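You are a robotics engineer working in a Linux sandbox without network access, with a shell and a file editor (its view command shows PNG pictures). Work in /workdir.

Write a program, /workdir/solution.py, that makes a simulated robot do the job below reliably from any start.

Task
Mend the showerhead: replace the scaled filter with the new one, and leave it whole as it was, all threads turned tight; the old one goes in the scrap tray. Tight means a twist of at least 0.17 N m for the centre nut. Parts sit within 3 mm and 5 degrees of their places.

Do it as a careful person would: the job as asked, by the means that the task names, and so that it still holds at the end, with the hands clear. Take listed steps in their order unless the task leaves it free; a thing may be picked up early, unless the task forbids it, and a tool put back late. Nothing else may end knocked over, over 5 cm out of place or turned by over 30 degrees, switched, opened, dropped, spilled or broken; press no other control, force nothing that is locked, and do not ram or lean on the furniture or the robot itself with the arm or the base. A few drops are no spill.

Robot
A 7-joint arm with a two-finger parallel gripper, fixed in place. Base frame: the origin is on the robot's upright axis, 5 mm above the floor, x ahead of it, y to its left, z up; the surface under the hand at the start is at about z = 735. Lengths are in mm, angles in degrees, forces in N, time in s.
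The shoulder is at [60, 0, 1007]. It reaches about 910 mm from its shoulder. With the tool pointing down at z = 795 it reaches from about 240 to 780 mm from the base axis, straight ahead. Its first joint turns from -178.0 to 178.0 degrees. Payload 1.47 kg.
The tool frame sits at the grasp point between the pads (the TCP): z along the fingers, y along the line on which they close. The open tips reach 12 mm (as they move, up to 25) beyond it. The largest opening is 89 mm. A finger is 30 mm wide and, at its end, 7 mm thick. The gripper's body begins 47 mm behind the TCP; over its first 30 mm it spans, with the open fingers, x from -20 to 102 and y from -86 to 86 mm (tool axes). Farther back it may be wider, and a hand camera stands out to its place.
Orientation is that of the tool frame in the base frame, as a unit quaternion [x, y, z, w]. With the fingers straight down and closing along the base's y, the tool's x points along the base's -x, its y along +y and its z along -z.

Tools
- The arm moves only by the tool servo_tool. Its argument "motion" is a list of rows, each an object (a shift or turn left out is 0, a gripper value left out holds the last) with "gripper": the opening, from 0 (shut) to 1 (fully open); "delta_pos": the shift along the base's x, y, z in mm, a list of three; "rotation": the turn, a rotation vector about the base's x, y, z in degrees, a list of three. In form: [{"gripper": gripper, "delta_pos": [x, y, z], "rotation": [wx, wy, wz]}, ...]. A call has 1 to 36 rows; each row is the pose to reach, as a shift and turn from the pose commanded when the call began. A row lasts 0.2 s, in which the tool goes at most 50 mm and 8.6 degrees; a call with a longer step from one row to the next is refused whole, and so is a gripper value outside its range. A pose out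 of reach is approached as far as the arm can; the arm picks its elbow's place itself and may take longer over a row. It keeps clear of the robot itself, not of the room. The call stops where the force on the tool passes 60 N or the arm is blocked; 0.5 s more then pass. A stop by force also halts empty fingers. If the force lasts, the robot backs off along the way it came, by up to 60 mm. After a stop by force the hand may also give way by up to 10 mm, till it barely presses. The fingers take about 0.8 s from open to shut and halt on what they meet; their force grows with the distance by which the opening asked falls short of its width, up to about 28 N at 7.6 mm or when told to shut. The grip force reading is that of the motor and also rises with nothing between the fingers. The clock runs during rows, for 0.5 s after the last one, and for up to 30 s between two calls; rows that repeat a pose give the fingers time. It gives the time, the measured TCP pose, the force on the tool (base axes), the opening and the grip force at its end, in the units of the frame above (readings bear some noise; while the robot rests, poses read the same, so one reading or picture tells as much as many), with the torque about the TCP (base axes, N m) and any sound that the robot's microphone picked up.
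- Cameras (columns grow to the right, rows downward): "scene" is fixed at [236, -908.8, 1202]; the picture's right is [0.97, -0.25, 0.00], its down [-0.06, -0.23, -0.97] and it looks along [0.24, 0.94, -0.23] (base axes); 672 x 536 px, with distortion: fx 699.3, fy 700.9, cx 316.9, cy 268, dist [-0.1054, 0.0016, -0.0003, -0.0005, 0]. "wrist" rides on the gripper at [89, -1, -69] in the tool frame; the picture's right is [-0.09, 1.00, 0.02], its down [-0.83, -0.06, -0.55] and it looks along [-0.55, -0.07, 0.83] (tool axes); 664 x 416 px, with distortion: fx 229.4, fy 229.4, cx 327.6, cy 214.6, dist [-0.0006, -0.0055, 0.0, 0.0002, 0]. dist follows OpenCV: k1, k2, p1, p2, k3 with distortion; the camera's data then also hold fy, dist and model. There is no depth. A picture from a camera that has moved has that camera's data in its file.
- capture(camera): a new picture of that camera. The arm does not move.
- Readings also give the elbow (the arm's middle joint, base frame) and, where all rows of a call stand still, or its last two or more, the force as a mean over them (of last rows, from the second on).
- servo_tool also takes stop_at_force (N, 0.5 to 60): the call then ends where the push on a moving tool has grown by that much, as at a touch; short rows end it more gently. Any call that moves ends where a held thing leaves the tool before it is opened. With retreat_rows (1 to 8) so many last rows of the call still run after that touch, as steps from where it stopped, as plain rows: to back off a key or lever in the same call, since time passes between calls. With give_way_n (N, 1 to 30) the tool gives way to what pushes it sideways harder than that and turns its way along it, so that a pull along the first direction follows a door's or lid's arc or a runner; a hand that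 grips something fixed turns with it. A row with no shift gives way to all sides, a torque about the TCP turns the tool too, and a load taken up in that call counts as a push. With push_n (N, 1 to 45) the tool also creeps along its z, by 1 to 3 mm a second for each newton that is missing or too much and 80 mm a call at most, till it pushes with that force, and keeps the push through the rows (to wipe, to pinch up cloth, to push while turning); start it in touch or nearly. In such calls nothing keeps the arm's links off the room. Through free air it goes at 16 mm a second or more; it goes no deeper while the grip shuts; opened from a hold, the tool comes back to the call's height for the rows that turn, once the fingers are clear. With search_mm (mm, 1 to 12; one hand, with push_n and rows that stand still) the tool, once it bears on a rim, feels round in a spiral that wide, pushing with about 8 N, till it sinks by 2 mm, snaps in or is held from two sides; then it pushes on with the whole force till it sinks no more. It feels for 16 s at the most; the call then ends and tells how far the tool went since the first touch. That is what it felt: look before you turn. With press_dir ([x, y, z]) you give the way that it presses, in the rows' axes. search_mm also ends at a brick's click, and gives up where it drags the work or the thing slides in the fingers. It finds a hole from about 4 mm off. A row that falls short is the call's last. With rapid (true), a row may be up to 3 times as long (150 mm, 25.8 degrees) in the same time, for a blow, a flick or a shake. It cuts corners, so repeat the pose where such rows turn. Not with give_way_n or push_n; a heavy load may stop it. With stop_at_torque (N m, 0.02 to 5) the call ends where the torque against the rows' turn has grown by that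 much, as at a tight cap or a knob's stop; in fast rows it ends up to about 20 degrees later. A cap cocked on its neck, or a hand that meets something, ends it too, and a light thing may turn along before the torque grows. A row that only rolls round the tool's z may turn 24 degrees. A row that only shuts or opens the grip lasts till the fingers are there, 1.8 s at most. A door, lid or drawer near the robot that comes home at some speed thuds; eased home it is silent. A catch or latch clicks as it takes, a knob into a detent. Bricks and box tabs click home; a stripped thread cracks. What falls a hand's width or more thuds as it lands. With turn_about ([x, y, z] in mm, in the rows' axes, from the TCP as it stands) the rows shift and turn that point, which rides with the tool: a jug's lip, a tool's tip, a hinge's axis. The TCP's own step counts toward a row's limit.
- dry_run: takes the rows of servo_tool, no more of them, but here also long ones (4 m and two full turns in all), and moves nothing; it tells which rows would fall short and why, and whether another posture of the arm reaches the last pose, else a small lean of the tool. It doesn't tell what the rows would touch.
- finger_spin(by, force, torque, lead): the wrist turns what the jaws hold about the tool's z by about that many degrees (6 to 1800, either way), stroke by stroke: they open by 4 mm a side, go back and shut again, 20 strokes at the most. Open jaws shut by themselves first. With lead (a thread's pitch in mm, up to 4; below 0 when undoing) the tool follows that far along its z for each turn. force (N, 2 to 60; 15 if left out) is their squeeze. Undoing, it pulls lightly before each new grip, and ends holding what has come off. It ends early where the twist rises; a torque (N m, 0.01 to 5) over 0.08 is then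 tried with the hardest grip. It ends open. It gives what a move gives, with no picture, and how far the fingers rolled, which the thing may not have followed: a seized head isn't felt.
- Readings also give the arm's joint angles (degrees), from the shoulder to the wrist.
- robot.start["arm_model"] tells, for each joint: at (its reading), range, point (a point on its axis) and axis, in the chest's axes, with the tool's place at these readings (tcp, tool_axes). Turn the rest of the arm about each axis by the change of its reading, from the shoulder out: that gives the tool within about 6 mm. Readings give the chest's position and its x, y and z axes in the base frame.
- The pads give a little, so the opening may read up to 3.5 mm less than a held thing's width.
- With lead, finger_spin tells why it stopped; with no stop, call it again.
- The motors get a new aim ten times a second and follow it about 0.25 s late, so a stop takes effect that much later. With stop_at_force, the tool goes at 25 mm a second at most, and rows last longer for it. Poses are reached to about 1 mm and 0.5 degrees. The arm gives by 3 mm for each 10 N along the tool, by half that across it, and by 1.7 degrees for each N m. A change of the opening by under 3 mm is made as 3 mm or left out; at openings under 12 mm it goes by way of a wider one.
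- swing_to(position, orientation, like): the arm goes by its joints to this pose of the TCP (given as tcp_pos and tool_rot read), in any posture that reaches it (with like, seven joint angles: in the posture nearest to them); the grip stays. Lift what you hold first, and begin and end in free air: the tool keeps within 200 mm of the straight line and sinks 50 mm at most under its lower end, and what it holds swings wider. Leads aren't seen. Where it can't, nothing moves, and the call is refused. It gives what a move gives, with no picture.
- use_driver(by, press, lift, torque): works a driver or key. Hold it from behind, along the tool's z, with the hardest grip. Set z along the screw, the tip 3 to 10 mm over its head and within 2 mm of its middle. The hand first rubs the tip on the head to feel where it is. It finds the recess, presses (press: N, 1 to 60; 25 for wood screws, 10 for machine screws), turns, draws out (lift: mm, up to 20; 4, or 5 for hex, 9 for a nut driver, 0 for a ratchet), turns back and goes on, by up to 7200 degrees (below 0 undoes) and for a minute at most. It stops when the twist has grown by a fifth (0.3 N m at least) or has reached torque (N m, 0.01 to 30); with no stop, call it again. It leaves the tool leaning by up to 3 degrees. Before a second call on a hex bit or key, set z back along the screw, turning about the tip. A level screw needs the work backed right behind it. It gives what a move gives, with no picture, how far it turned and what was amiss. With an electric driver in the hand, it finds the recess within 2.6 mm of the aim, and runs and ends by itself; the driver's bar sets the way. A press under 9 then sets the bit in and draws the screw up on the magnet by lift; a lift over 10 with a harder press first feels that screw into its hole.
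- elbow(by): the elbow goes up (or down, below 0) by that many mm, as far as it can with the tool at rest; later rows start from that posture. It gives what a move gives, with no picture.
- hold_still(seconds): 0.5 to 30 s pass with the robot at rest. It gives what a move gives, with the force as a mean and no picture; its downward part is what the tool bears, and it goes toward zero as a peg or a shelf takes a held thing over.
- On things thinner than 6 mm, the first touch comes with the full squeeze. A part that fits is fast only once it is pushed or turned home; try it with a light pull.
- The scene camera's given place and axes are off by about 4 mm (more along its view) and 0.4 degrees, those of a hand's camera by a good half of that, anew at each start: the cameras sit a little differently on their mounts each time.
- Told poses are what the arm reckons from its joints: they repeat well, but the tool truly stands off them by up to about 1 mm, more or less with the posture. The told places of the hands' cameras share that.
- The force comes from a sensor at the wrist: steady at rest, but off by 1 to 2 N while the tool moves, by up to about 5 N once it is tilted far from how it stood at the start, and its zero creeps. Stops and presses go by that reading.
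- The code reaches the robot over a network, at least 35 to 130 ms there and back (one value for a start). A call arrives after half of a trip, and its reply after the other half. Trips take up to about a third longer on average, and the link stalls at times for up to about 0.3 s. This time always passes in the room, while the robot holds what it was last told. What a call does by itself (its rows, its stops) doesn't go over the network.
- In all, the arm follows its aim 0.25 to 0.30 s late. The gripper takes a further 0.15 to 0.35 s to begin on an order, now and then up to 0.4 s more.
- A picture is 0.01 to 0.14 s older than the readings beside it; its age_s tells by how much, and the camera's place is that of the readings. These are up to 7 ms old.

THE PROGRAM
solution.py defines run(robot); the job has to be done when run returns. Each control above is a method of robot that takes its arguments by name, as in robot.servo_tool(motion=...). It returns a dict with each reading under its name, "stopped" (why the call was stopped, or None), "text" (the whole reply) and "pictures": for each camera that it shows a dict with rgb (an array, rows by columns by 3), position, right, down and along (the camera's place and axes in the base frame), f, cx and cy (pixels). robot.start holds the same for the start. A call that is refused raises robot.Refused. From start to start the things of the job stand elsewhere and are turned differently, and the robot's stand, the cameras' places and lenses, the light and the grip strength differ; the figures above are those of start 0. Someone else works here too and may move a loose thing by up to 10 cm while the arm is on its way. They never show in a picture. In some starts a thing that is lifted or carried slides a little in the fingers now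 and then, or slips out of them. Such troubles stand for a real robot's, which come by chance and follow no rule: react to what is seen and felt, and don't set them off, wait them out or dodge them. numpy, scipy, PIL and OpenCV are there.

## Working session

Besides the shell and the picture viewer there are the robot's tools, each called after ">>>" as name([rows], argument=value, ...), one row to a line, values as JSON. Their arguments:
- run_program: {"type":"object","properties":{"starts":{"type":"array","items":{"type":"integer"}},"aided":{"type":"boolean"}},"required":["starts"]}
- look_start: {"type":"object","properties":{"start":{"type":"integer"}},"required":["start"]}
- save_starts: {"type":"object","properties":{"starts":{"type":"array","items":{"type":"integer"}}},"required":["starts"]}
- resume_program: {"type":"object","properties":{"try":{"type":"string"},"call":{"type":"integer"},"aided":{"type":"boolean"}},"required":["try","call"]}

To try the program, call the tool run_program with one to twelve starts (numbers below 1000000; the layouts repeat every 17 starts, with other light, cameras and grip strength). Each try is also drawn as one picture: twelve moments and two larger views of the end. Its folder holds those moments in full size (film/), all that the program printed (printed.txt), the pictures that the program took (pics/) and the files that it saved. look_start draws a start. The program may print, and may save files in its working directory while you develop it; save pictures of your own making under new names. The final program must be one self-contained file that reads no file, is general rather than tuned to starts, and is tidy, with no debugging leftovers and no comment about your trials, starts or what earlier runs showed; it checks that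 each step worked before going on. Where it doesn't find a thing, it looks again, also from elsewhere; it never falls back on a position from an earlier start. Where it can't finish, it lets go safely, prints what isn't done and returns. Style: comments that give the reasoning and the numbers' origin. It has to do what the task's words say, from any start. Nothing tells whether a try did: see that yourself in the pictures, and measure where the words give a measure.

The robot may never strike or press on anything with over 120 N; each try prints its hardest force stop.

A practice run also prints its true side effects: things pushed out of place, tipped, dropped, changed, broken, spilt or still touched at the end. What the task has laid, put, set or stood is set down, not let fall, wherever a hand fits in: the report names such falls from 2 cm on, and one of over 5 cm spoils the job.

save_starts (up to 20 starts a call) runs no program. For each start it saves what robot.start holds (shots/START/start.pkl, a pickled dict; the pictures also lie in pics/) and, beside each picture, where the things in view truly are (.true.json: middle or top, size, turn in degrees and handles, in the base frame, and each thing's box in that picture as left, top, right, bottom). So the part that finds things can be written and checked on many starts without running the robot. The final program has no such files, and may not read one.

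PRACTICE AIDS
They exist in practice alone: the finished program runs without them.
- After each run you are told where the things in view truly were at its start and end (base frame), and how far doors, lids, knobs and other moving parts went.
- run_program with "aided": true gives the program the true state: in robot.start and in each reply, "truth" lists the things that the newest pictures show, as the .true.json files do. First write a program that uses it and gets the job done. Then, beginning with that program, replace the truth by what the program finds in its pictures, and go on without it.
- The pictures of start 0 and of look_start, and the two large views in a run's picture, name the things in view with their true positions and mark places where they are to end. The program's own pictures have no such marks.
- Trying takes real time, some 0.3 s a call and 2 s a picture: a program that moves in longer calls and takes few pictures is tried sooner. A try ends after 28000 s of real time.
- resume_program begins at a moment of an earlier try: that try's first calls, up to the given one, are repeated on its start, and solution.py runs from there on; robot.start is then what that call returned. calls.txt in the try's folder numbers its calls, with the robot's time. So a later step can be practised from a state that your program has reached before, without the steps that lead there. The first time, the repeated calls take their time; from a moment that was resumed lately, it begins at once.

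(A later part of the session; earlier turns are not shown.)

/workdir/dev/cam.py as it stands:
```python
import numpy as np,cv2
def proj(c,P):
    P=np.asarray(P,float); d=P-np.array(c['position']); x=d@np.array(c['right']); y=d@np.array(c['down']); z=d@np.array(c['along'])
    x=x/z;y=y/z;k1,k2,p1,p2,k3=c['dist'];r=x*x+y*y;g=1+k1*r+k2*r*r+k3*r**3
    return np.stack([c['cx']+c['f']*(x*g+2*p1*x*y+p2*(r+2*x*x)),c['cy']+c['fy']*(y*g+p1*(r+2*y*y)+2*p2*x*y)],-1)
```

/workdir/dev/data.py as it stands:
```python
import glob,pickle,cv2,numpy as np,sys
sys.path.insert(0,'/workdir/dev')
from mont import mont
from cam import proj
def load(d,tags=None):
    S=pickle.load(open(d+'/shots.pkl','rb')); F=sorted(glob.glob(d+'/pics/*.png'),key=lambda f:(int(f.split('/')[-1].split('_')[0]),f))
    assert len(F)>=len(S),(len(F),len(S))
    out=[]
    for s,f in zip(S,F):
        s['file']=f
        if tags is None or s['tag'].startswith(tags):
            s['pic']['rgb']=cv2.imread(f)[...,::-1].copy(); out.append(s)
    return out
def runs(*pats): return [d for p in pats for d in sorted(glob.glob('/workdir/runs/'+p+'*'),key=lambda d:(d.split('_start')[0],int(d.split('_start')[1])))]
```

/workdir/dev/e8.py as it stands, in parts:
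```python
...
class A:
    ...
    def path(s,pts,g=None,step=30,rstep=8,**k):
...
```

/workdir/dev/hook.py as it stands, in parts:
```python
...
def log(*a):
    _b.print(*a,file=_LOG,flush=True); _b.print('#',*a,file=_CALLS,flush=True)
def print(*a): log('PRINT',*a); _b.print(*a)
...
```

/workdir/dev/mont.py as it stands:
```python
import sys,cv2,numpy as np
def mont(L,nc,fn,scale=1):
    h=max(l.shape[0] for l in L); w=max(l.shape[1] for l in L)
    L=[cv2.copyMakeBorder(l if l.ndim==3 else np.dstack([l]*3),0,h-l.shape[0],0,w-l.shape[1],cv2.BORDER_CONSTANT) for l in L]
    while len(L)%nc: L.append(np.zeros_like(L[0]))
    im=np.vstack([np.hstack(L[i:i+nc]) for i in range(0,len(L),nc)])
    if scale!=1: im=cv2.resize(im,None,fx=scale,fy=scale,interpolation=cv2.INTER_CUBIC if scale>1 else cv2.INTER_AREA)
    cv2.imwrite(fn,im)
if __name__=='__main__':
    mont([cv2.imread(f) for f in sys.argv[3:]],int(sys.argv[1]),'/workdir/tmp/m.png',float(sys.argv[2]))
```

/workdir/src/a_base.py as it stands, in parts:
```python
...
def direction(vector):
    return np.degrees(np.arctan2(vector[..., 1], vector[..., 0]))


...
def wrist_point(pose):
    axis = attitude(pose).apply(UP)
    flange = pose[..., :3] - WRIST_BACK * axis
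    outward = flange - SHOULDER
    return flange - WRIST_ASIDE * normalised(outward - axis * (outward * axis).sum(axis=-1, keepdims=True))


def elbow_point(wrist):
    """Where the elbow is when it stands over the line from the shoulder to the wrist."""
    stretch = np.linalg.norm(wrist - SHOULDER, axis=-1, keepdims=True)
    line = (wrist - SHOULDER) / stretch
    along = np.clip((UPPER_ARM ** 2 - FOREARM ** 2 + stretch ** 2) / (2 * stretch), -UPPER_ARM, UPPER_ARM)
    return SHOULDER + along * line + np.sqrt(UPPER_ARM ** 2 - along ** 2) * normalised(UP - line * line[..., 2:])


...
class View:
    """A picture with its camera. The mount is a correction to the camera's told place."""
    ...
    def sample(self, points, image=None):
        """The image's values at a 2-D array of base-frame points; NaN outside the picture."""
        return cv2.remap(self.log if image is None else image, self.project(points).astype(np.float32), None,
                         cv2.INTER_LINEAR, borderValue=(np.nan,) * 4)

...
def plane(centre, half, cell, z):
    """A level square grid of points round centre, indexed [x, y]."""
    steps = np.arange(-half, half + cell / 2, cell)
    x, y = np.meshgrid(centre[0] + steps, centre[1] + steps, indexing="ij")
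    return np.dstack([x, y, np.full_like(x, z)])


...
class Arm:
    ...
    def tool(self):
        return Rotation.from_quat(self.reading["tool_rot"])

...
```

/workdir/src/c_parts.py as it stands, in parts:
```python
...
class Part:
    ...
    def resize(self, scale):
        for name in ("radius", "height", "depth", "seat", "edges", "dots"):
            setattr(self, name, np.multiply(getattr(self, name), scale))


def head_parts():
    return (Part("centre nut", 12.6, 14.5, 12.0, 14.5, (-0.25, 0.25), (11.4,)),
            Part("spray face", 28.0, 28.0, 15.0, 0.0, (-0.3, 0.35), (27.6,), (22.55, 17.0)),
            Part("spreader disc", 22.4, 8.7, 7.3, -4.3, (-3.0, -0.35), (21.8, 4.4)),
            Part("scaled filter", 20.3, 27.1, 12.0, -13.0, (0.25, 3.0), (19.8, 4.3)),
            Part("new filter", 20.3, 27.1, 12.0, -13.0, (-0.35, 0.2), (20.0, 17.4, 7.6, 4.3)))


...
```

View /workdir/tmp/m.png

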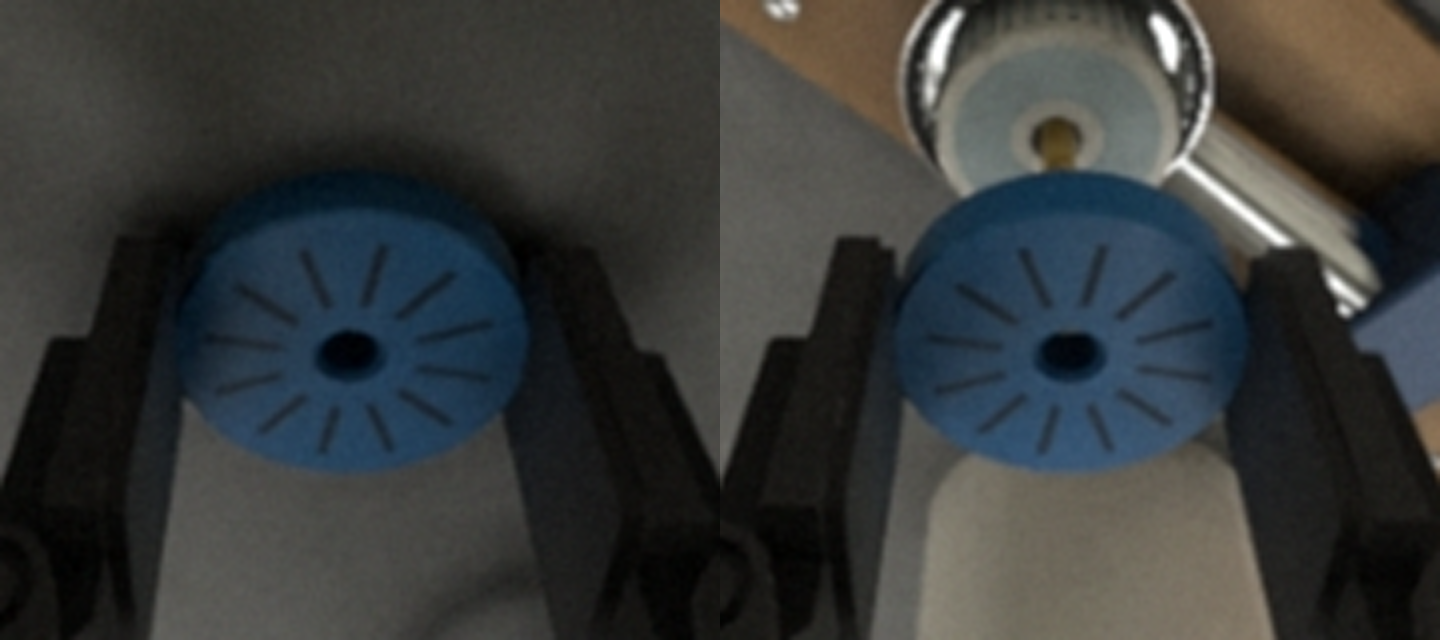

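```bash
cd /workdir && cat > dev/t12.py <<'EOF'
import sys; sys.path.insert(0,'dev')
from data import *
exec(open('src/a_base.py').read()); exec(open('src/b_room.py').read()); exec(open('src/c_parts.py').read())
def slid(before, after, radius, in_hand):
    cell, reach = 0.2, 20
    local = plane(in_hand, 0.66 * radius + reach * cell, cell, in_hand[2])
    patches = []
    for view in (before, after):
        light = view.sample(view.tcp + local @ view.tool.as_matrix().T).mean(axis=2)
        patches.append(cv2.GaussianBlur(light, (0, 0), 0.4 / cell) - cv2.GaussianBlur(light, (0, 0), 1.5 / cell))
    match = cv2.matchTemplate(patches[1], patches[0][reach:-reach, reach:-reach], cv2.TM_CCOEFF_NORMED)
    return cell*(np.array(np.unravel_index(match.argmax(), match.shape))-reach), match.max()
import re
for d in runs('016'):
    S=load(d); L=open(d+'/log.txt').read().split('\n')
    parts={p.name:p for p in head_parts()}
    for l in L:
        m=re.match(r'fit_top pic(\d+) sighted/(take|line_up) (.*?) \[(.*?)\] off \[(.*?)\]',l)
        if not m: continue
        i=int(m[1]); v=View(S[i]['pic'],S[i]['state']); top=np.array(m[4].split(),float)
        if m[2]=='take': ref=v; ih=v.tool.inv().apply(top-v.tcp)
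        else: print(d[-7:],i,m[3],m[5],slid(ref,v,parts[m[3]].radius,ih))
EOF
python3 dev/t12.py; grep -c . runs/016_start4/mycalls.txt; grep -n 'tighten' runs/016_start4/mycalls.txt | grep -v hold | cut -c1-230 | head -50
```

```text
_start1 42 new filter -0.83  0.44 (array([-1. , -0.2]), np.float32(0.9822721))
_start1 46 new filter -0.06 -0.28 (array([0.2, 0. ]), np.float32(0.9810743))
_start1 50 spreader disc -0.82 -0.75 (array([-0.6,  0. ]), np.float32(0.9586166))
_start1 54 spreader disc  0.06 -1.17 (array([0.2, 0.8]), np.float32(0.96215206))
_start1 58 spreader disc -0.85 -0.66 (array([-0.4,  0. ]), np.float32(0.9442756))
_start1 62 spreader disc -0.78 -0.82 (array([-0.4,  0. ]), np.float32(0.9300523))
_start1 66 spreader disc -0.33 -1.04 (array([-0.2,  0.2]), np.float32(0.95812017))
_start1 70 spreader disc -0.42 -0.32 (array([0.2, 0.2]), np.float32(0.9452717))
_start1 74 spray face -0.24  0.23 (array([0.2, 0. ]), np.float32(0.92538977))
_start4 42 new filter -0.81  1.93 (array([0. , 0.6]), np.float32(0.8131495))
_start4 46 new filter -0.21  0.69 (array([-0.4,  0. ]), np.float32(0.7445182))
_start4 50 new filter -0.16  0.49 (array([ 0. , -0.2]), np.float32(0.93442154))
_start4 54 spreader disc -0.42 -0.87 (array([0.4, 0.2]), np.float32(0.97928905))
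_start4 58 spray face  0.41 -0.54 (array([ 0.8, -0.4]), np.float32(0.98216563))
_start4 62 spray face -0.45  0.37 (array([-0.4,  0.2]), np.float32(0.9840192))
3385
589:569 serv travel/tighten 834.9 (([526.3,32.,878.,-76.1,0.]),([0.7,0.4,-0.2])) F [0.1, -0.2, 0.1] Tz 0.01 o 37.5 j3 55.8
590:570 serv feel/tighten 837.4 (([526.3,32.,853.,-76.1,0.]),([0.9,-0.1,-0.2])) F [0.1, -0.3, 0.1] Tz 0.0 o 37.5 j3 53.2
596:576 serv roll_to/tighten 843.7 (([526.3,32.,852.8,-76.1,0.]),([0.1,-0.2,0.5])) F [-2.6, -1.0, 0.8] Tz 0.01 o 25.7 j3 53.3
597:577 serv roll_to/tighten 845.6 (([526.3,32.,852.8,-136.1,0.]),([-0.1,-0.3,0.3])) F [-1.8, -2.5, 0.5] Tz 0.01 o 25.7 j3 44.5
603:583 serv roll_to/tighten 852.7 (([526.3,32.,852.6,-76.1,0.]),([0.1,-0.1,-0.1])) F [-2.5, -0.7, 0.2] Tz 0.0 o 25.7 j3 53.7
604:584 serv roll_to/tighten 854.6 (([526.3,32.,852.6,-136.1,0.]),([0.1,-0.1,-0.2])) F [-2.5, -1.5, -0.1] Tz 0.01 o 25.7 j3 42.1
610:590 serv roll_to/tighten 861.9 (([526.3,32.,852.5,-76.1,0.]),([-0.1,-0.1,0.3])) F [-2.9, -0.9, 0.9] Tz 0.0 o 25.7 j3 53.7
611:591 serv roll_to/tighten 863.8 (([526.3,32.,852.5,-136.1,0.]),([-0.1,-0.1,0.2])) F [-0.6, -0.4, 0.1] Tz 0.02 o 25.7 j3 42.2
617:597 serv roll_to/tighten 870.8 (([526.3,32.,852.3,-76.1,0.]),([-0.,-0.2,0.])) F [-1.1, -0.6, 0.1] Tz -0.01 o 25.7 j3 53.7
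618:598 serv roll_to/tighten 872.7 (([526.3,32.,852.3,-136.1,0.]),([-0.,-0.1,-0.1])) F [-3.1, -1.3, 0.1] Tz 0.0 o 25.7 j3 42.1
624:604 serv roll_to/tighten 879.6 (([526.3,32.,852.1,-76.1,0.]),([0.1,-0.4,-0.1])) F [-2.8, -0.9, 0.7] Tz 0.0 o 25.7 j3 51.5
625:605 serv roll_to/tighten 881.5 (([526.3,32.,852.1,-136.1,0.]),([-0.,-0.3,-0.2])) F [-2.6, -0.9, 0.4] Tz 0.02 o 25.7 j3 41.9
631:611 serv roll_to/tighten 888.5 (([526.3,32.,852.,-76.1,0.]),([-0.,-0.3,0.4])) F [-2.8, -0.9, 0.8] Tz 0.0 o 25.7 j3 51.8
632:612 serv roll_to/tighten 890.4 (([526.3,32.,852.,-136.1,0.]),([-0.1,-0.3,0.2])) F [-2.3, -1.8, 0.4] Tz 0.02 o 25.7 j3 42.7
638:618 serv roll_to/tighten 897.5 (([526.3,32.,851.8,-76.1,0.]),([-0.1,-0.6,-0.4])) F [-2.7, -0.8, 0.8] Tz 0.01 o 25.7 j3 53.3
639:619 serv roll_to/tighten 899.4 (([526.3,32.,851.8,-136.1,0.]),([-0.4,-0.4,-0.5])) F [-2.8, -1.2, 0.6] Tz 0.02 o 25.7 j3 41.7
645:625 serv roll_to/tighten 906.2 (([526.3,32.,851.6,-76.1,0.]),([-0.,0.1,-0.2])) F [-2.6, -0.8, 0.2] Tz 0.0 o 25.7 j3 51.0
646:626 serv roll_to/tighten 908.1 (([526.3,32.,851.6,-136.1,0.]),([0.2,0.,-0.4])) F [-1.0, 0.6, -0.1] Tz 0.01 o 25.7 j3 41.8
652:632 serv roll_to/tighten 915.1 (([526.3,32.,851.5,-76.1,0.]),([0.1,-0.9,-0.1])) F [-2.3, -1.7, 0.7] Tz 0.02 o 25.7 j3 52.7
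653:633 serv roll_to/tighten 917.0 (([526.3,32.,851.5,-136.1,0.]),([-0.4,-0.7,-0.1])) F [-2.8, -1.5, 0.2] Tz 0.0 o 25.7 j3 41.4
659:639 serv roll_to/tighten 923.9 (([526.3,32.,851.3,-76.1,0.]),([0.1,-0.6,-0.2])) F [-2.2, -0.6, -0.1] Tz 0.0 o 25.7 j3 51.0
660:640 serv roll_to/tighten 925.8 (([526.3,32.,851.3,-136.1,0.]),([-0.5,-0.2,-0.8])) F [-5.2, -0.9, 1.4] Tz 0.01 o 25.7 j3 42.0
666:646 serv roll_to/tighten 933.4 (([526.3,32.,851.1,-76.1,0.]),([0.2,-0.7,-0.])) F [-2.2, -1.6, 0.9] Tz 0.01 o 25.7 j3 50.2
667:647 serv roll_to/tighten 935.3 (([526.3,32.,851.1,-136.1,0.]),([-0.3,-0.6,-0.])) F [-3.6, -1.6, 1.0] Tz 0.01 o 25.7 j3 39.5
673:653 serv roll_to/tighten 942.3 (([526.3,32.,851.,-76.1,0.]),([-0.3,-0.4,-0.3])) F [-2.7, -0.9, 0.4] Tz 0.0 o 25.7 j3 48.4
674:654 serv roll_to/tighten 944.2 (([526.3,32.,851.,-136.1,0.]),([-0.2,-0.3,-0.5])) F [-3.6, -1.6, 0.5] Tz 0.01 o 25.7 j3 40.6
680:660 serv roll_to/tighten 951.5 (([526.3,32.,850.8,-76.1,0.]),([0.1,-0.3,-0.1])) F [-2.7, -0.8, 0.6] Tz 0.01 o 25.7 j3 48.8
681:661 serv roll_to/tighten 953.4 (([526.3,32.,850.8,-136.1,0.]),([-0.,-0.3,-0.3])) F [-2.3, -2.3, 0.6] Tz 0.02 o 25.7 j3 38.2
687:667 serv roll_to/tighten 960.3 (([526.3,32.,850.6,-76.1,0.]),([0.1,-0.5,-0.2])) F [-2.5, -0.8, 0.5] Tz 0.0 o 25.7 j3 47.5
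688:668 serv roll_to/tighten 962.4 (([526.3,32.,850.6,-136.1,0.]),([-0.2,-0.5,-0.3])) F [-2.9, -2.2, 0.8] Tz 0.02 o 25.7 j3 37.2
694:674 serv roll_to/tighten 969.4 (([526.3,32.,850.5,-76.1,0.]),([-0.2,0.2,-0.3])) F [-2.5, -0.9, -0.1] Tz 0.0 o 25.7 j3 47.7
695:675 serv roll_to/tighten 971.3 (([526.3,32.,850.5,-136.1,0.]),([0.1,0.,-0.5])) F [-1.3, -0.2, -0.1] Tz 0.0 o 25.7 j3 37.4
701:681 serv roll_to/tighten 978.4 (([526.3,32.,850.3,-76.1,0.]),([-0.1,0.1,-0.4])) F [-2.5, -1.1, 0.8] Tz 0.0 o 25.7 j3 46.7
702:682 serv roll_to/tighten 980.2 (([526.3,32.,850.3,-136.1,0.]),([0.1,-0.1,-0.5])) F [-0.6, 0.0, 0.0] Tz 0.01 o 25.7 j3 39.4
708:688 serv roll_to/tighten 987.1 (([526.3,32.,850.1,-76.1,0.]),([-0.1,-0.1,-0.3])) F [-2.7, -0.9, 1.1] Tz 0.0 o 25.7 j3 47.8
709:689 serv roll_to/tighten 989.6 (([526.3,32.,850.1,-136.1,0.]),([-0.,-0.2,-0.4])) F [-0.2, -0.1, 0.1] Tz -0.02 o 25.7 j3 37.4
715:695 serv roll_to/tighten 996.6 (([526.3,32.,850.,-76.1,0.]),([-0.,-0.3,-0.4])) F [-2.5, -1.0, 0.5] Tz 0.0 o 25.7 j3 46.3
716:696 serv roll_to/tighten 998.5 (([526.3,32.,850.,-136.1,0.]),([-0.,-0.2,-0.5])) F [-3.2, -2.2, 0.6] Tz -0.01 o 25.7 j3 39.1
722:702 serv roll_to/tighten 1006.0 (([526.3,32.,849.8,-76.1,0.]),([-0.3,0.1,-0.3])) F [-2.6, -1.1, 0.0] Tz 0.0 o 25.7 j3 48.3
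723:703 serv roll_to/tighten 1007.9 (([526.3,32.,849.8,-136.1,0.]),([-0.3,0.2,-0.4])) F [-3.0, -1.5, 0.4] Tz 0.01 o 25.7 j3 37.7
729:709 serv roll_to/tighten 1015.0 (([526.3,32.,849.6,-76.1,0.]),([0.3,-0.6,-0.4])) F [-2.6, -1.0, 0.9] Tz 0.0 o 25.7 j3 47.5
730:710 serv roll_to/tighten 1016.9 (([526.3,32.,849.6,-136.1,0.]),([-0.1,-0.3,-0.5])) F [-4.6, -0.7, 1.4] Tz 0.01 o 25.7 j3 37.0
736:716 serv roll_to/tighten 1024.4 (([526.3,32.,849.5,-76.1,0.]),([-0.1,-0.1,-0.5])) F [-2.6, -0.8, 0.5] Tz -0.01 o 25.7 j3 42.1
737:717 serv roll_to/tighten 1026.2 (([526.3,32.,849.5,-136.1,0.]),([0.3,-0.2,-0.7])) F [-1.3, -0.4, -0.1] Tz 0.01 o 25.7 j3 35.6
743:723 serv roll_to/tighten 1033.0 (([526.3,32.,849.3,-76.1,0.]),([0.1,-0.4,-1.2])) F [-2.7, -0.8, 0.7] Tz 0.0 o 25.7 j3 43.9
744:724 serv roll_to/tighten 1034.9 (([526.3,32.,849.3,-136.1,0.]),([-0.,-0.3,-1.3])) F [-2.6, -1.4, 0.8] Tz 0.01 o 25.7 j3 34.2
750:730 serv roll_to/tighten 1042.0 (([526.3,32.,849.1,-76.1,0.]),([-0.2,-0.5,-0.4])) F [-2.6, -0.8, 1.0] Tz 0.0 o 25.7 j3 42.6
751:731 serv roll_to/tighten 1043.9 (([526.3,32.,849.1,-136.1,0.]),([-0.4,-0.4,-0.6])) F [-3.7, -0.4, 0.8] Tz 0.01 o 25.7 j3 36.7
757:737 serv roll_to/tighten 1051.4 (([526.3,32.,849.,-76.1,0.]),([-0.1,-0.1,0.])) F [-2.9, -1.0, 1.1] Tz 0.0 o 25.7 j3 41.7
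758:738 serv roll_to/tighten 1053.3 (([526.3,32.,849.,-136.1,0.]),([0.1,-0.2,-0.2])) F [-0.5, -0.3, 0.0] Tz 0.0 o 25.7 j3 35.1
```

```bash
cd /workdir && cat > dev/t13.py <<'EOF'
import sys; sys.path.insert(0,'dev')
import pickle, numpy as np
from scipy.spatial.transform import Rotation
np.set_printoptions(precision=2,suppress=True)
S=pickle.load(open(sys.argv[1]+'/shots.pkl','rb'))
for i,s in enumerate(S):
    if s['cam']!='wrist' or i<int(sys.argv[2]) or i>int(sys.argv[3]): continue
    R=Rotation.from_quat(s['state']['tool_rot']); p=s['pic']
    print(i,s['tag'][-16:],R.inv().apply(np.array(p['position'])-s['state']['tcp_pos']),(R.inv().apply(p['along'])*100),p.get('age_s'))
print(S[49]['state']['tool_rot'],S[49]['pic'])
EOF
python3 dev/t13.py runs/016_start1 40 62; grep -n 'tighten' runs/016_start4/mycalls.txt | grep -v hold | cut -c1-260 | sed -n '62,76p'; grep '^twist' runs/016_start4/log.txt | awk '{printf "%s@%s ",$2,$3}' | cut -c1-6000 | fold -w 250 | sed -n '1,3p;$p'
```

```text
40 approach/sighted [ 85.43  -5.04 -67.39] [-51.99  -0.46  85.42] 0.034
41 ove/take/sighted [ 85.37  -5.04 -66.99] [-52.    -0.43  85.42] 0.016
42 /line_up/sighted [ 84.89  -5.25 -67.47] [-52.02  -0.46  85.41] 0.021
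43 ove/park/sighted [ 85.33  -5.12 -67.51] [-52.01  -0.48  85.41] 0.029
44 approach/sighted [ 85.31  -5.16 -67.47] [-51.94  -0.41  85.45] 0.038
45 ove/take/sighted [ 85.14  -5.43 -67.17] [-51.93  -0.38  85.46] 0.04
46 /line_up/sighted [ 85.25  -5.18 -67.14] [-51.92  -0.51  85.46] 0.032
47 move/fit/sighted [ 85.3   -5.2  -66.98] [-52.05  -0.54  85.39] 0.026
48 approach/sighted [ 85.2   -4.96 -67.44] [-51.88  -0.47  85.49] 0.037
49 ove/take/sighted [ 85.34  -4.97 -67.04] [-51.87  -0.49  85.49] 0.019
50 /line_up/sighted [ 85.32  -4.91 -67.28] [-52.06  -0.59  85.38] 0.036
51 ove/park/sighted [ 85.36  -5.27 -67.08] [-52.01  -0.54  85.41] 0.039
52 approach/sighted [ 85.38  -5.13 -67.18] [-52.02  -0.51  85.4 ] 0.039
53 ove/take/sighted [ 85.07  -5.59 -67.24] [-51.89  -0.42  85.49] 0.038
54 /line_up/sighted [ 85.35  -4.83 -67.24] [-51.91  -0.47  85.47] 0.031
55 ove/park/sighted [ 85.24  -5.32 -67.44] [-51.88  -0.44  85.49] 0.031
56 approach/sighted [ 85.21  -4.82 -67.44] [-51.89  -0.45  85.49] 0.031
57 ove/take/sighted [ 85.53  -5.   -66.98] [-52.04  -0.52  85.39] 0.039
58 /line_up/sighted [ 85.23  -5.12 -67.08] [-52.    -0.54  85.41] 0.043
59 ove/park/sighted [ 85.23  -5.12 -67.18] [-52.01  -0.48  85.41] 0.019
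60 approach/sighted [ 85.45  -5.07 -67.18] [-52.05  -0.51  85.38] 0.039
61 ove/take/sighted [ 85.29  -5.34 -66.88] [-52.02  -0.46  85.4 ] 0.047
62 /line_up/sighted [ 85.22  -5.26 -67.18] [-52.03  -0.53  85.4 ] 0.041
[0.94, 0.342, 0.0, 0.002] {'position': array([408.4, 587.8, 842.7]), 'right': array([ 0.66, -0.75, -0.01]), 'down': array([-0.64, -0.57,  0.52]), 'along': array([-0.4 , -0.33, -0.85]), 'f': 226.7, 'cx': 332.3, 'cy': 201.7, 'fy': 227.4, 'dist': array([ 0.03, -0.01, -0.  , -0.  ,  0.  ]), 'model': 'radial', 'age_s': 0.019, 'rgb': None}
800:780 serv roll_to/tighten 1107.6 (([526.3,32.,848.,-136.1,0.]),([0.4,0.3,-0.4])) F [0.5, 0.3, 0.0] Tz -0.22 o 24.8 j3 31.5
801:781 serv tighten/screw_on 1108.5 (([526.3,32.,848.,-130.2,0.]),([0.4,0.2,-0.4])) F [3.3, 1.6, -0.1] Tz 0.28 o 24.8 j3 31.2
808:787 serv tighten/screw_on 1115.1 (([526.3,32.,848.,-133.2,0.]),([0.3,0.1,-0.4])) F [3.2, 1.9, 0.0] Tz 0.25 o 24.8 j3 30.9
815:793 serv tighten/screw_on 1121.7 (([526.3,32.,848.,-136.2,0.]),([0.3,0.1,-0.4])) F [2.8, 1.8, -0.2] Tz 0.37 o 25.1 j3 30.4
822:799 serv tighten/screw_on 1128.3 (([526.3,32.,848.,-139.2,0.]),([0.3,0.,-0.4])) F [2.9, 2.1, 0.0] Tz 0.41 o 25.1 j3 30.0
829:805 serv tighten/screw_on 1135.0 (([526.3,32.,848.,-140.1,0.]),([0.2,-0.1,-0.4])) F [3.0, 1.9, 0.0] Tz 0.27 o 25.1 j3 29.9
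836:811 serv tighten/screw_on 1141.7 (([526.3,32.,848.,-140.1,0.]),([0.2,-0.1,-0.4])) F [3.2, 2.2, 0.0] Tz -0.03 o 25.1 j3 29.8 mean force: [2.83, 2.08, -0.04]
848:822 serv tighten/screw_on 1154.6 (([526.3,32.,847.8,-79.1,0.]),([-0.2,-0.2,0.4])) F [0.2, -0.2, 0.1] Tz 0.43 o 24.8 j3 38.1
855:828 serv tighten/screw_on 1161.3 (([526.3,32.,847.8,-82.1,0.]),([-0.2,-0.2,0.3])) F [-0.4, -0.5, 0.0] Tz 0.44 o 25.1 j3 37.7
862:834 serv tighten/screw_on 1167.8 (([526.3,32.,847.8,-85.1,0.]),([-0.2,-0.1,0.2])) F [-1.4, -1.0, 0.7] Tz 0.5 o 25.1 j3 37.2
869:840 serv tighten/screw_on 1174.5 (([526.3,32.,847.8,-88.1,0.]),([-0.2,0.,0.1])) F [-0.2, -0.3, 0.2] Tz 0.45 o 25.7 j3 36.8
876:846 serv tighten/screw_on 1181.1 (([526.3,32.,847.8,-91.1,0.]),([-0.3,-0.5,0.])) F [2.1, 1.2, 0.4] Tz 0.38 o 25.7 j3 36.4
883:852 serv tighten/screw_on 1187.7 (([526.3,32.,847.8,-94.1,0.]),([-0.2,-0.2,-0.1])) F [0.0, 0.1, -0.1] Tz 0.38 o 25.7 j3 35.9
890:858 serv tighten/screw_on 1194.4 (([526.3,32.,847.8,-97.1,0.]),([-0.2,0.2,-0.3])) F [-0.2, 0.0, 0.1] Tz 0.32 o 25.7 j3 35.4
897:864 serv tighten/screw_on 1201.0 (([526.3,32.,847.8,-100.1,0.]),([-0.1,-0.4,-0.9])) F [1.4, 0.9, 0.2] Tz 0.24 o 25.7 j3 34.9
0.02@-130 0.02@-133 0.13@-136 0.03@-139 0.23@-140 0.04@-140 0.12@-79 0.16@-82 0.21@-85 0.15@-88 0.13@-91 0.15@-94 0.06@-97 0.06@-100 -0.02@-103 -0.09@-106 -0.04@-109 0.07@-112 0.26@-115 0.14@-118 0.19@-121 0.13@-124 0.14@-127 0.08@-130 0.0@-133 -0.05
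@-136 -0.01@-139 0.02@-140 0.04@-140 0.0@-140 -0.02@-79 0.05@-82 0.19@-85 0.14@-88 0.12@-91 0.08@-94 0.07@-97 0.01@-100 -0.03@-103 -0.07@-106 -0.1@-109 0.1@-112 0.18@-115 0.24@-118 0.2@-121 0.07@-124 0.12@-127 0.06@-130 0.06@-133 0.07@-136 -0.04@-139
 0.07@-140 -0.15@-140 -0.05@-140 -0.02@-79 0.07@-82 0.2@-85 0.29@-88 0.1@-91 0.15@-94 0.04@-97 0.04@-100 0.01@-103 -0.06@-106 -0.07@-109 0.08@-112 0.14@-115 0.2@-118 0.19@-121 0.0@-124 0.05@-127 0.04@-130 0.04@-133 0.02@-136 -0.07@-139 0.02@-140 -0.0
109 -0.07@-112 -0.02@-115 0.11@-118 0.28@-121 
```

```bash
cd /workdir; sed -n '797,892p' runs/016_start4/mycalls.txt | sed -e 's/tighten\/screw_on//; s/mean force.*//; s/j3 [0-9.]*//; s/twist\/tighten//' | cut -c1-150
```

```text
777 hold upward_force/regrip_nut 1103.4  F [0.0, -0.3, 0.0] Tz -0.01 o 37.5  
778 serv grip/regrip_nut 1104.7 (([526.3,32.,848.1,-76.1,0.]),([-0.,-0.3,-0.5])) F [-1.3, -0.7, 0.6] Tz -0.01 o 25.1  
779 serv roll_to/tighten 1105.6 (([526.3,32.,848.,-76.1,0.]),([-0.,-0.3,-0.4])) F [-1.8, -0.8, 0.4] Tz 0.0 o 25.1 
780 serv roll_to/tighten 1107.6 (([526.3,32.,848.,-136.1,0.]),([0.4,0.3,-0.4])) F [0.5, 0.3, 0.0] Tz -0.22 o 24.8 
781 serv  1108.5 (([526.3,32.,848.,-130.2,0.]),([0.4,0.2,-0.4])) F [3.3, 1.6, -0.1] Tz 0.28 o 24.8 
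782 hold  1109.6  F [2.3, 1.0, 0.2] Tz 0.04 o 24.8  
783 hold  1110.8  F [2.8, 1.7, -0.1] Tz -0.06 o 24.8  
784 hold  1111.9  F [3.1, 1.5, -0.1] Tz -0.09 o 24.8  
785 hold  1113.0  F [3.3, 2.1, -0.1] Tz 0.17 o 24.8  
786 hold  1114.2  F [3.7, 1.5, -0.1] Tz 0.02 o 24.8  
# twist 0.02 -130
787 serv  1115.1 (([526.3,32.,848.,-133.2,0.]),([0.3,0.1,-0.4])) F [3.2, 1.9, 0.0] Tz 0.25 o 24.8 
788 hold  1116.2  F [3.7, 1.5, 0.1] Tz 0.02 o 24.8  
789 hold  1117.4  F [3.4, 1.7, 0.1] Tz 0.06 o 24.8  
790 hold  1118.5  F [3.1, 1.9, 0.1] Tz 0.12 o 24.8  
791 hold  1119.7  F [2.0, 1.7, 0.0] Tz -0.01 o 24.8  
792 hold  1120.8  F [2.2, 2.4, 0.0] Tz 0.01 o 24.8  
# twist 0.02 -133
793 serv  1121.7 (([526.3,32.,848.,-136.2,0.]),([0.3,0.1,-0.4])) F [2.8, 1.8, -0.2] Tz 0.37 o 25.1 
794 hold  1122.9  F [2.5, 2.3, 0.0] Tz 0.32 o 25.1  
795 hold  1124.0  F [2.2, 2.4, -0.1] Tz 0.13 o 25.1  
796 hold  1125.1  F [2.2, 1.6, -0.1] Tz 0.12 o 25.1  
797 hold  1126.3  F [2.6, 1.8, 0.0] Tz 0.19 o 25.1  
798 hold  1127.4  F [3.3, 2.2, -0.1] Tz -0.05 o 25.1  
# twist 0.13 -136
799 serv  1128.3 (([526.3,32.,848.,-139.2,0.]),([0.3,0.,-0.4])) F [2.9, 2.1, 0.0] Tz 0.41 o 25.1 
800 hold  1129.4  F [2.6, 2.1, 0.0] Tz 0.3 o 25.1  
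801 hold  1130.6  F [2.7, 2.3, 0.0] Tz 0.28 o 25.1  
802 hold  1131.7  F [3.1, 1.6, 0.0] Tz 0.01 o 25.1  
803 hold  1132.9  F [3.0, 1.7, -0.2] Tz 0.03 o 25.1  
804 hold  1134.1  F [2.5, 2.5, -0.1] Tz 0.01 o 25.1  
# twist 0.03 -139
805 serv  1135.0 (([526.3,32.,848.,-140.1,0.]),([0.2,-0.1,-0.4])) F [3.0, 1.9, 0.0] Tz 0.27 o 25.1 
806 hold  1136.1  F [2.7, 2.4, 0.0] Tz 0.26 o 25.1  
807 hold  1137.3  F [3.2, 1.8, -0.1] Tz 0.23 o 25.1  
808 hold  1138.4  F [3.0, 1.4, -0.1] Tz 0.08 o 25.1  
809 hold  1139.5  F [3.0, 1.6, -0.1] Tz 0.17 o 25.1  
810 hold  1140.7  F [2.4, 2.7, -0.1] Tz 0.26 o 25.1  
# twist 0.23 -140
811 serv  1141.7 (([526.3,32.,848.,-140.1,0.]),([0.2,-0.1,-0.4])) F [3.2, 2.2, 0.0] Tz -0.03 o 25.1  
812 hold  1142.8  F [3.0, 1.7, 0.0] Tz -0.02 o 25.1  
813 hold  1144.0  F [3.1, 1.8, -0.1] Tz -0.04 o 25.1  
814 hold  1145.1  F [2.7, 2.3, 0.0] Tz 0.04 o 25.1  
815 hold  1146.2  F [2.4, 2.5, 0.0] Tz 0.25 o 25.1  
816 hold  1147.4  F [2.7, 2.3, 0.1] Tz 0.05 o 25.1  
# twist 0.04 -140
817 serv grip/regrip_nut 1148.7 (([526.3,32.,848.,-140.1,0.]),([-0.4,-0.3,0.1])) F [0.2, -0.3, -0.1] Tz 0.0 o 37.3  
818 serv roll_to/regrip_nut 1149.6 (([526.3,32.,848.,-140.1,0.]),([-0.3,-0.4,0.1])) F [0.1, -0.2, 0.0] Tz 0.0 o 37.3  
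819 serv roll_to/regrip_nut 1151.1 (([526.3,32.,848.,-76.1,0.]),([-0.2,0.,0.5])) F [0.0, 0.1, 0.1] Tz 0.0 o 37.3 
820 hold upward_force/regrip_nut 1152.3  F [0.0, -0.4, -0.1] Tz -0.01 o 37.3  
821 serv grip/regrip_nut 1153.8 (([526.3,32.,848.,-76.1,0.]),([-0.2,-0.5,0.2])) F [3.0, 0.0, 0.0] Tz 0.12 o 24.8  
822 serv  1154.6 (([526.3,32.,847.8,-79.1,0.]),([-0.2,-0.2,0.4])) F [0.2, -0.2, 0.1] Tz 0.43 o 24.8 
823 hold  1155.8  F [1.6, 0.2, 0.1] Tz 0.24 o 25.1  
824 hold  1157.0  F [1.4, 0.6, 0.2] Tz 0.21 o 25.1  
825 hold  1158.1  F [-1.3, 0.3, 0.7] Tz 0.12 o 25.1  
826 hold  1159.3  F [-0.5, 0.2, 1.4] Tz 0.05 o 25.1  
827 hold  1160.4  F [0.9, 0.4, 0.0] Tz 0.11 o 25.1  
# twist 0.12 -79
828 serv  1161.3 (([526.3,32.,847.8,-82.1,0.]),([-0.2,-0.2,0.3])) F [-0.4, -0.5, 0.0] Tz 0.44 o 25.1 
829 hold  1162.4  F [1.2, -0.3, -0.1] Tz 0.24 o 25.1  
830 hold  1163.5  F [2.2, -0.1, 0.0] Tz 0.24 o 25.1  
831 hold  1164.7  F [-0.7, -0.2, -0.1] Tz 0.16 o 25.1  
832 hold  1165.8  F [-1.4, -0.6, 1.7] Tz 0.08 o 25.1  
833 hold  1166.9  F [1.9, -0.1, -0.2] Tz 0.11 o 25.1  
# twist 0.16 -82
834 serv  1167.8 (([526.3,32.,847.8,-85.1,0.]),([-0.2,-0.1,0.2])) F [-1.4, -1.0, 0.7] Tz 0.5 o 25.1 
835 hold  1169.0  F [-1.9, -0.6, 2.1] Tz 0.32 o 25.1  
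836 hold  1170.1  F [1.3, 0.0, 0.0] Tz 0.21 o 25.1  
837 hold  1171.3  F [1.1, 0.1, 0.1] Tz 0.21 o 25.1  
838 hold  1172.4  F [0.5, -0.1, -0.1] Tz 0.14 o 25.1  
839 hold  1173.6  F [1.8, 0.1, 0.0] Tz 0.14 o 25.1  
# twist 0.21 -85
840 serv  1174.5 (([526.3,32.,847.8,-88.1,0.]),([-0.2,0.,0.1])) F [-0.2, -0.3, 0.2] Tz 0.45 o 25.7 
841 hold  1175.6  F [0.7, 0.0, 0.1] Tz 0.29 o 25.7  
842 hold  1176.8  F [3.0, 1.1, 0.0] Tz 0.22 o 25.7  
843 hold  1177.9  F [0.6, 1.6, 1.2] Tz 0.15 o 25.7  
844 hold  1179.0  F [0.9, 2.0, 1.7] Tz 0.13 o 25.7  
845 hold  1180.2  F [1.9, 2.2, 0.1] Tz 0.15 o 25.7  
# twist 0.15 -88
846 serv  1181.1 (([526.3,32.,847.8,-91.1,0.]),([-0.3,-0.5,0.])) F [2.1, 1.2, 0.4] Tz 0.38 o 25.7 
847 hold  1182.2  F [1.6, 0.2, 0.1] Tz 0.24 o 25.7  
848 hold  1183.3  F [-0.9, -0.2, 2.1] Tz 0.13 o 25.7  
849 hold  1184.5  F [1.5, -0.2, 0.1] Tz 0.14 o 25.7  
850 hold  1185.7  F [0.8, 0.1, 0.1] Tz 0.13 o 25.7  
851 hold  1186.8  F [1.9, 0.0, 0.1] Tz 0.11 o 25.7  
# twist 0.13 -91
852 serv  1187.7 (([526.3,32.,847.8,-94.1,0.]),([-0.2,-0.2,-0.1])) F [0.0, 0.1, -0.1] Tz 0.38 o 25.7 
853 hold  1188.8  F [0.1, 0.5, 0.5] Tz 0.2 o 25.7  
854 hold  1190.0  F [1.4, 0.3, -0.1] Tz 0.21 o 25.7  
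855 hold  1191.2  F [1.9, 0.1, -0.1] Tz 0.15 o 25.7  
856 hold  1192.3  F [2.1, -0.2, 0.0] Tz 0.1 o 25.7  
857 hold  1193.4  F [2.1, -0.1, -0.1] Tz 0.09 o 25.7  
# twist 0.15 -94
858 serv  1194.4 (([526.3,32.,847.8,-97.1,0.]),([-0.2,0.2,-0.3])) F [-0.2, 0.0, 0.1] Tz 0.32 o 25.7 
859 hold  1195.5  F [1.7, 1.0, -0.1] Tz 0.17 o 25.7  
860 hold  1196.7  F [1.6, 0.9, -0.1] Tz 0.07 o 25.7  
```

```bash
cd /workdir && grep -n 'tighten' runs/016_start1/mycalls.txt | tail -42 | sed -e 's/tighten\/screw_on//; s/mean force.*//; s/j3 [-0-9.]*//; s/twist\/tighten//' | cut -c1-220
```

```text
741:701 serv  1046.1 (([538.5,398.4,856.7,60.9,0.]),([0.4,0.2,-0.4])) F [1.0, -0.1, -0.4] Tz -0.05 o 25.2 
742:702 hold  1047.2  F [-0.2, -1.1, -0.3] Tz 0.02 o 25.2  
743:703 hold  1048.2  F [0.1, 0.2, -0.6] Tz -0.18 o 25.2  
744:704 hold  1049.3  F [1.1, -0.3, -0.5] Tz -0.26 o 25.2  
745:705 hold  1050.3  F [-0.3, -1.2, -0.5] Tz -0.08 o 25.2  
746:706 hold  1051.3  F [-1.2, -0.9, -0.4] Tz -0.01 o 25.2  
748:707 serv  1052.1 (([538.5,398.4,856.7,57.9,0.]),([0.6,0.5,-0.3])) F [0.5, -0.9, -0.4] Tz 0.44 o 25.2 
749:708 hold  1053.2  F [0.2, -0.8, -0.2] Tz 0.36 o 25.2  
750:709 hold  1054.2  F [1.6, 0.8, -0.1] Tz 0.06 o 25.2  
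751:710 hold  1055.2  F [0.4, -0.8, -0.1] Tz 0.08 o 25.2  
752:711 hold  1056.3  F [-0.7, -0.5, -0.1] Tz 0.21 o 25.2  
753:712 hold  1057.3  F [1.0, 0.8, -0.2] Tz 0.2 o 25.2  
755:713 serv  1058.1 (([538.5,398.4,856.7,54.9,0.]),([0.6,0.4,-0.3])) F [0.3, -0.5, -0.1] Tz 0.46 o 25.2 
756:714 hold  1059.1  F [0.8, -0.2, -0.1] Tz 0.23 o 25.2  
757:715 hold  1060.2  F [-0.1, 0.6, -0.1] Tz 0.04 o 25.2  
758:716 hold  1061.2  F [0.5, -0.6, -0.1] Tz 0.13 o 25.2  
759:717 hold  1062.3  F [-1.3, -1.1, -0.2] Tz 0.17 o 25.2  
760:718 hold  1063.3  F [-1.0, 0.2, -0.2] Tz 0.17 o 25.2  
762:719 serv  1064.1 (([538.5,398.4,856.7,51.9,0.]),([0.5,0.4,-0.3])) F [0.2, -0.5, -0.4] Tz 0.53 o 25.2 
763:720 hold  1065.1  F [-0.6, -0.1, -0.6] Tz 0.44 o 25.2  
764:721 hold  1066.2  F [0.6, -0.5, -0.5] Tz -0.04 o 25.2  
765:722 hold  1067.2  F [0.3, -0.7, -0.4] Tz 0.11 o 25.2  
766:723 hold  1068.2  F [-0.4, -0.2, -0.4] Tz 0.11 o 25.2  
767:724 hold  1069.3  F [-1.5, -1.1, -0.5] Tz 0.26 o 25.2  
769:725 serv  1070.1 (([538.5,398.4,856.7,48.9,0.]),([0.6,0.3,-0.2])) F [2.3, -0.8, -0.1] Tz 0.53 o 25.2 
770:726 hold  1071.1  F [2.6, -0.8, -0.1] Tz 0.16 o 25.2  
771:727 hold  1072.2  F [2.4, -0.7, 0.1] Tz 0.47 o 25.2  
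772:728 hold  1073.2  F [2.2, -1.1, -0.3] Tz 0.21 o 25.2  
773:729 hold  1074.2  F [3.1, -0.7, -0.2] Tz 0.44 o 25.2  
774:730 hold  1075.3  F [3.1, -0.7, -0.1] Tz -0.05 o 25.2  
776:731 serv  1076.0 (([538.5,398.4,856.7,45.9,0.]),([0.5,0.3,-0.2])) F [3.5, -1.6, -0.2] Tz 0.54 o 25.2 
777:732 hold  1077.1  F [3.6, -1.8, 0.0] Tz 0.24 o 25.2  
778:733 hold  1078.1  F [3.8, -1.5, 0.0] Tz 0.08 o 25.2  
779:734 hold  1079.2  F [4.0, -1.8, -0.3] Tz 0.08 o 25.2  
780:735 hold  1080.2  F [3.7, -1.3, -0.1] Tz 0.38 o 25.2  
781:736 hold  1081.2  F [3.9, -1.9, -0.2] Tz 0.12 o 25.2  
783:737 serv  1082.0 (([538.5,398.4,856.7,42.9,0.]),([0.5,0.3,-0.1])) F [4.0, -1.7, -0.5] Tz 0.59 o 25.6 
784:738 hold  1083.1  F [3.4, -0.7, -0.4] Tz 0.37 o 25.6  
785:739 hold  1084.1  F [4.4, -0.9, -0.6] Tz 0.35 o 25.6  
786:740 hold  1085.2  F [3.2, -1.4, -0.2] Tz 0.12 o 25.6  
787:741 hold  1086.2  F [4.0, -0.9, -0.4] Tz 0.35 o 25.6  
788:742 hold  1087.2  F [3.4, -0.9, -0.5] Tz 0.38 o 25.6  
```

```bash
cd /workdir; ls runs/016_start4 runs/016_start4/film; cat > dev/roomplot.py <<'EOF'
import sys,numpy as np,cv2,glob
sys.path.insert(0,'dev')
ims=[]
for d in sys.argv[1:]:
    r=np.load(d+'/room.npz'); h=r['h']
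    im=cv2.applyColorMap(np.clip(h/400*255,0,255).astype(np.uint8),cv2.COLORMAP_TURBO); im[h==0]=255
    im=cv2.resize(im[::-1,::-1],(536,536),interpolation=cv2.INTER_NEAREST)
    f=sorted(glob.glob(d+'/pics/*scene.png'))[0]
    w=sorted(glob.glob(d+'/pics/*wrist.png'),key=lambda f:int(f.split('/')[-1].split('_')[0]))[15]
    ims.append(np.hstack([im,cv2.resize(cv2.imread(f),(672,536)),cv2.resize(cv2.imread(w),(800,536))]))
im=np.vstack(ims); s=0.75 if len(ims)<3 else 0.55
cv2.imwrite('tmp/m.png',cv2.resize(im,None,fx=s,fy=s,interpolation=cv2.INTER_AREA))
EOF
python3 dev/roomplot.py runs/016_start4; python3 - <<'EOF'
import pickle,numpy as np
exec(open('/workdir/src/a_base.py').read())
for n in (1,4):
  S=pickle.load(open(f'/workdir/runs/016_start{n}/shots.pkl','rb')); o=[]
  for s in S[14::3]:
    st=s['state']; x=Rotation.from_quat(st['tool_rot']).apply([1,0,0])
    p=np.array([*st['tcp_pos'],direction(x),np.degrees(np.arcsin(x[2]))])
    o.append('%.0f/%.0f'%(np.linalg.norm(elbow_point(wrist_point(p))-st['elbow']),st['joint angles'][2]))
  print(*o)
EOF
```

```text
runs/016_start4:
calls.txt
film
film.png
log.txt
mycalls.txt
pics
printed.txt
room.npz
shots.pkl
solution.py

runs/016_start4/film:
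00_0s.png
01_83s.png
02_178s.png
03_338s.png
04_643s.png
05_883s.png
06_1337s.png
07_1823s.png
08_2359s.png
09_2751s.png
10_3211s.png
11_3612s.png
15/22 26/16 0/-0 11/-7 29/16 27/-15 16/12 22/11 1/-0 3/-3 1/-0 11/6 13/7 24/10 25/12 27/13 18/10 29/12 28/14 20/11 21/12
22/31 1/-0 1/-2 1/-2 1/-0 1/-2 9/11 10/-5 3/1 35/15 96/48 104/51 40/57 91/35 77/60 90/116 62/66
```

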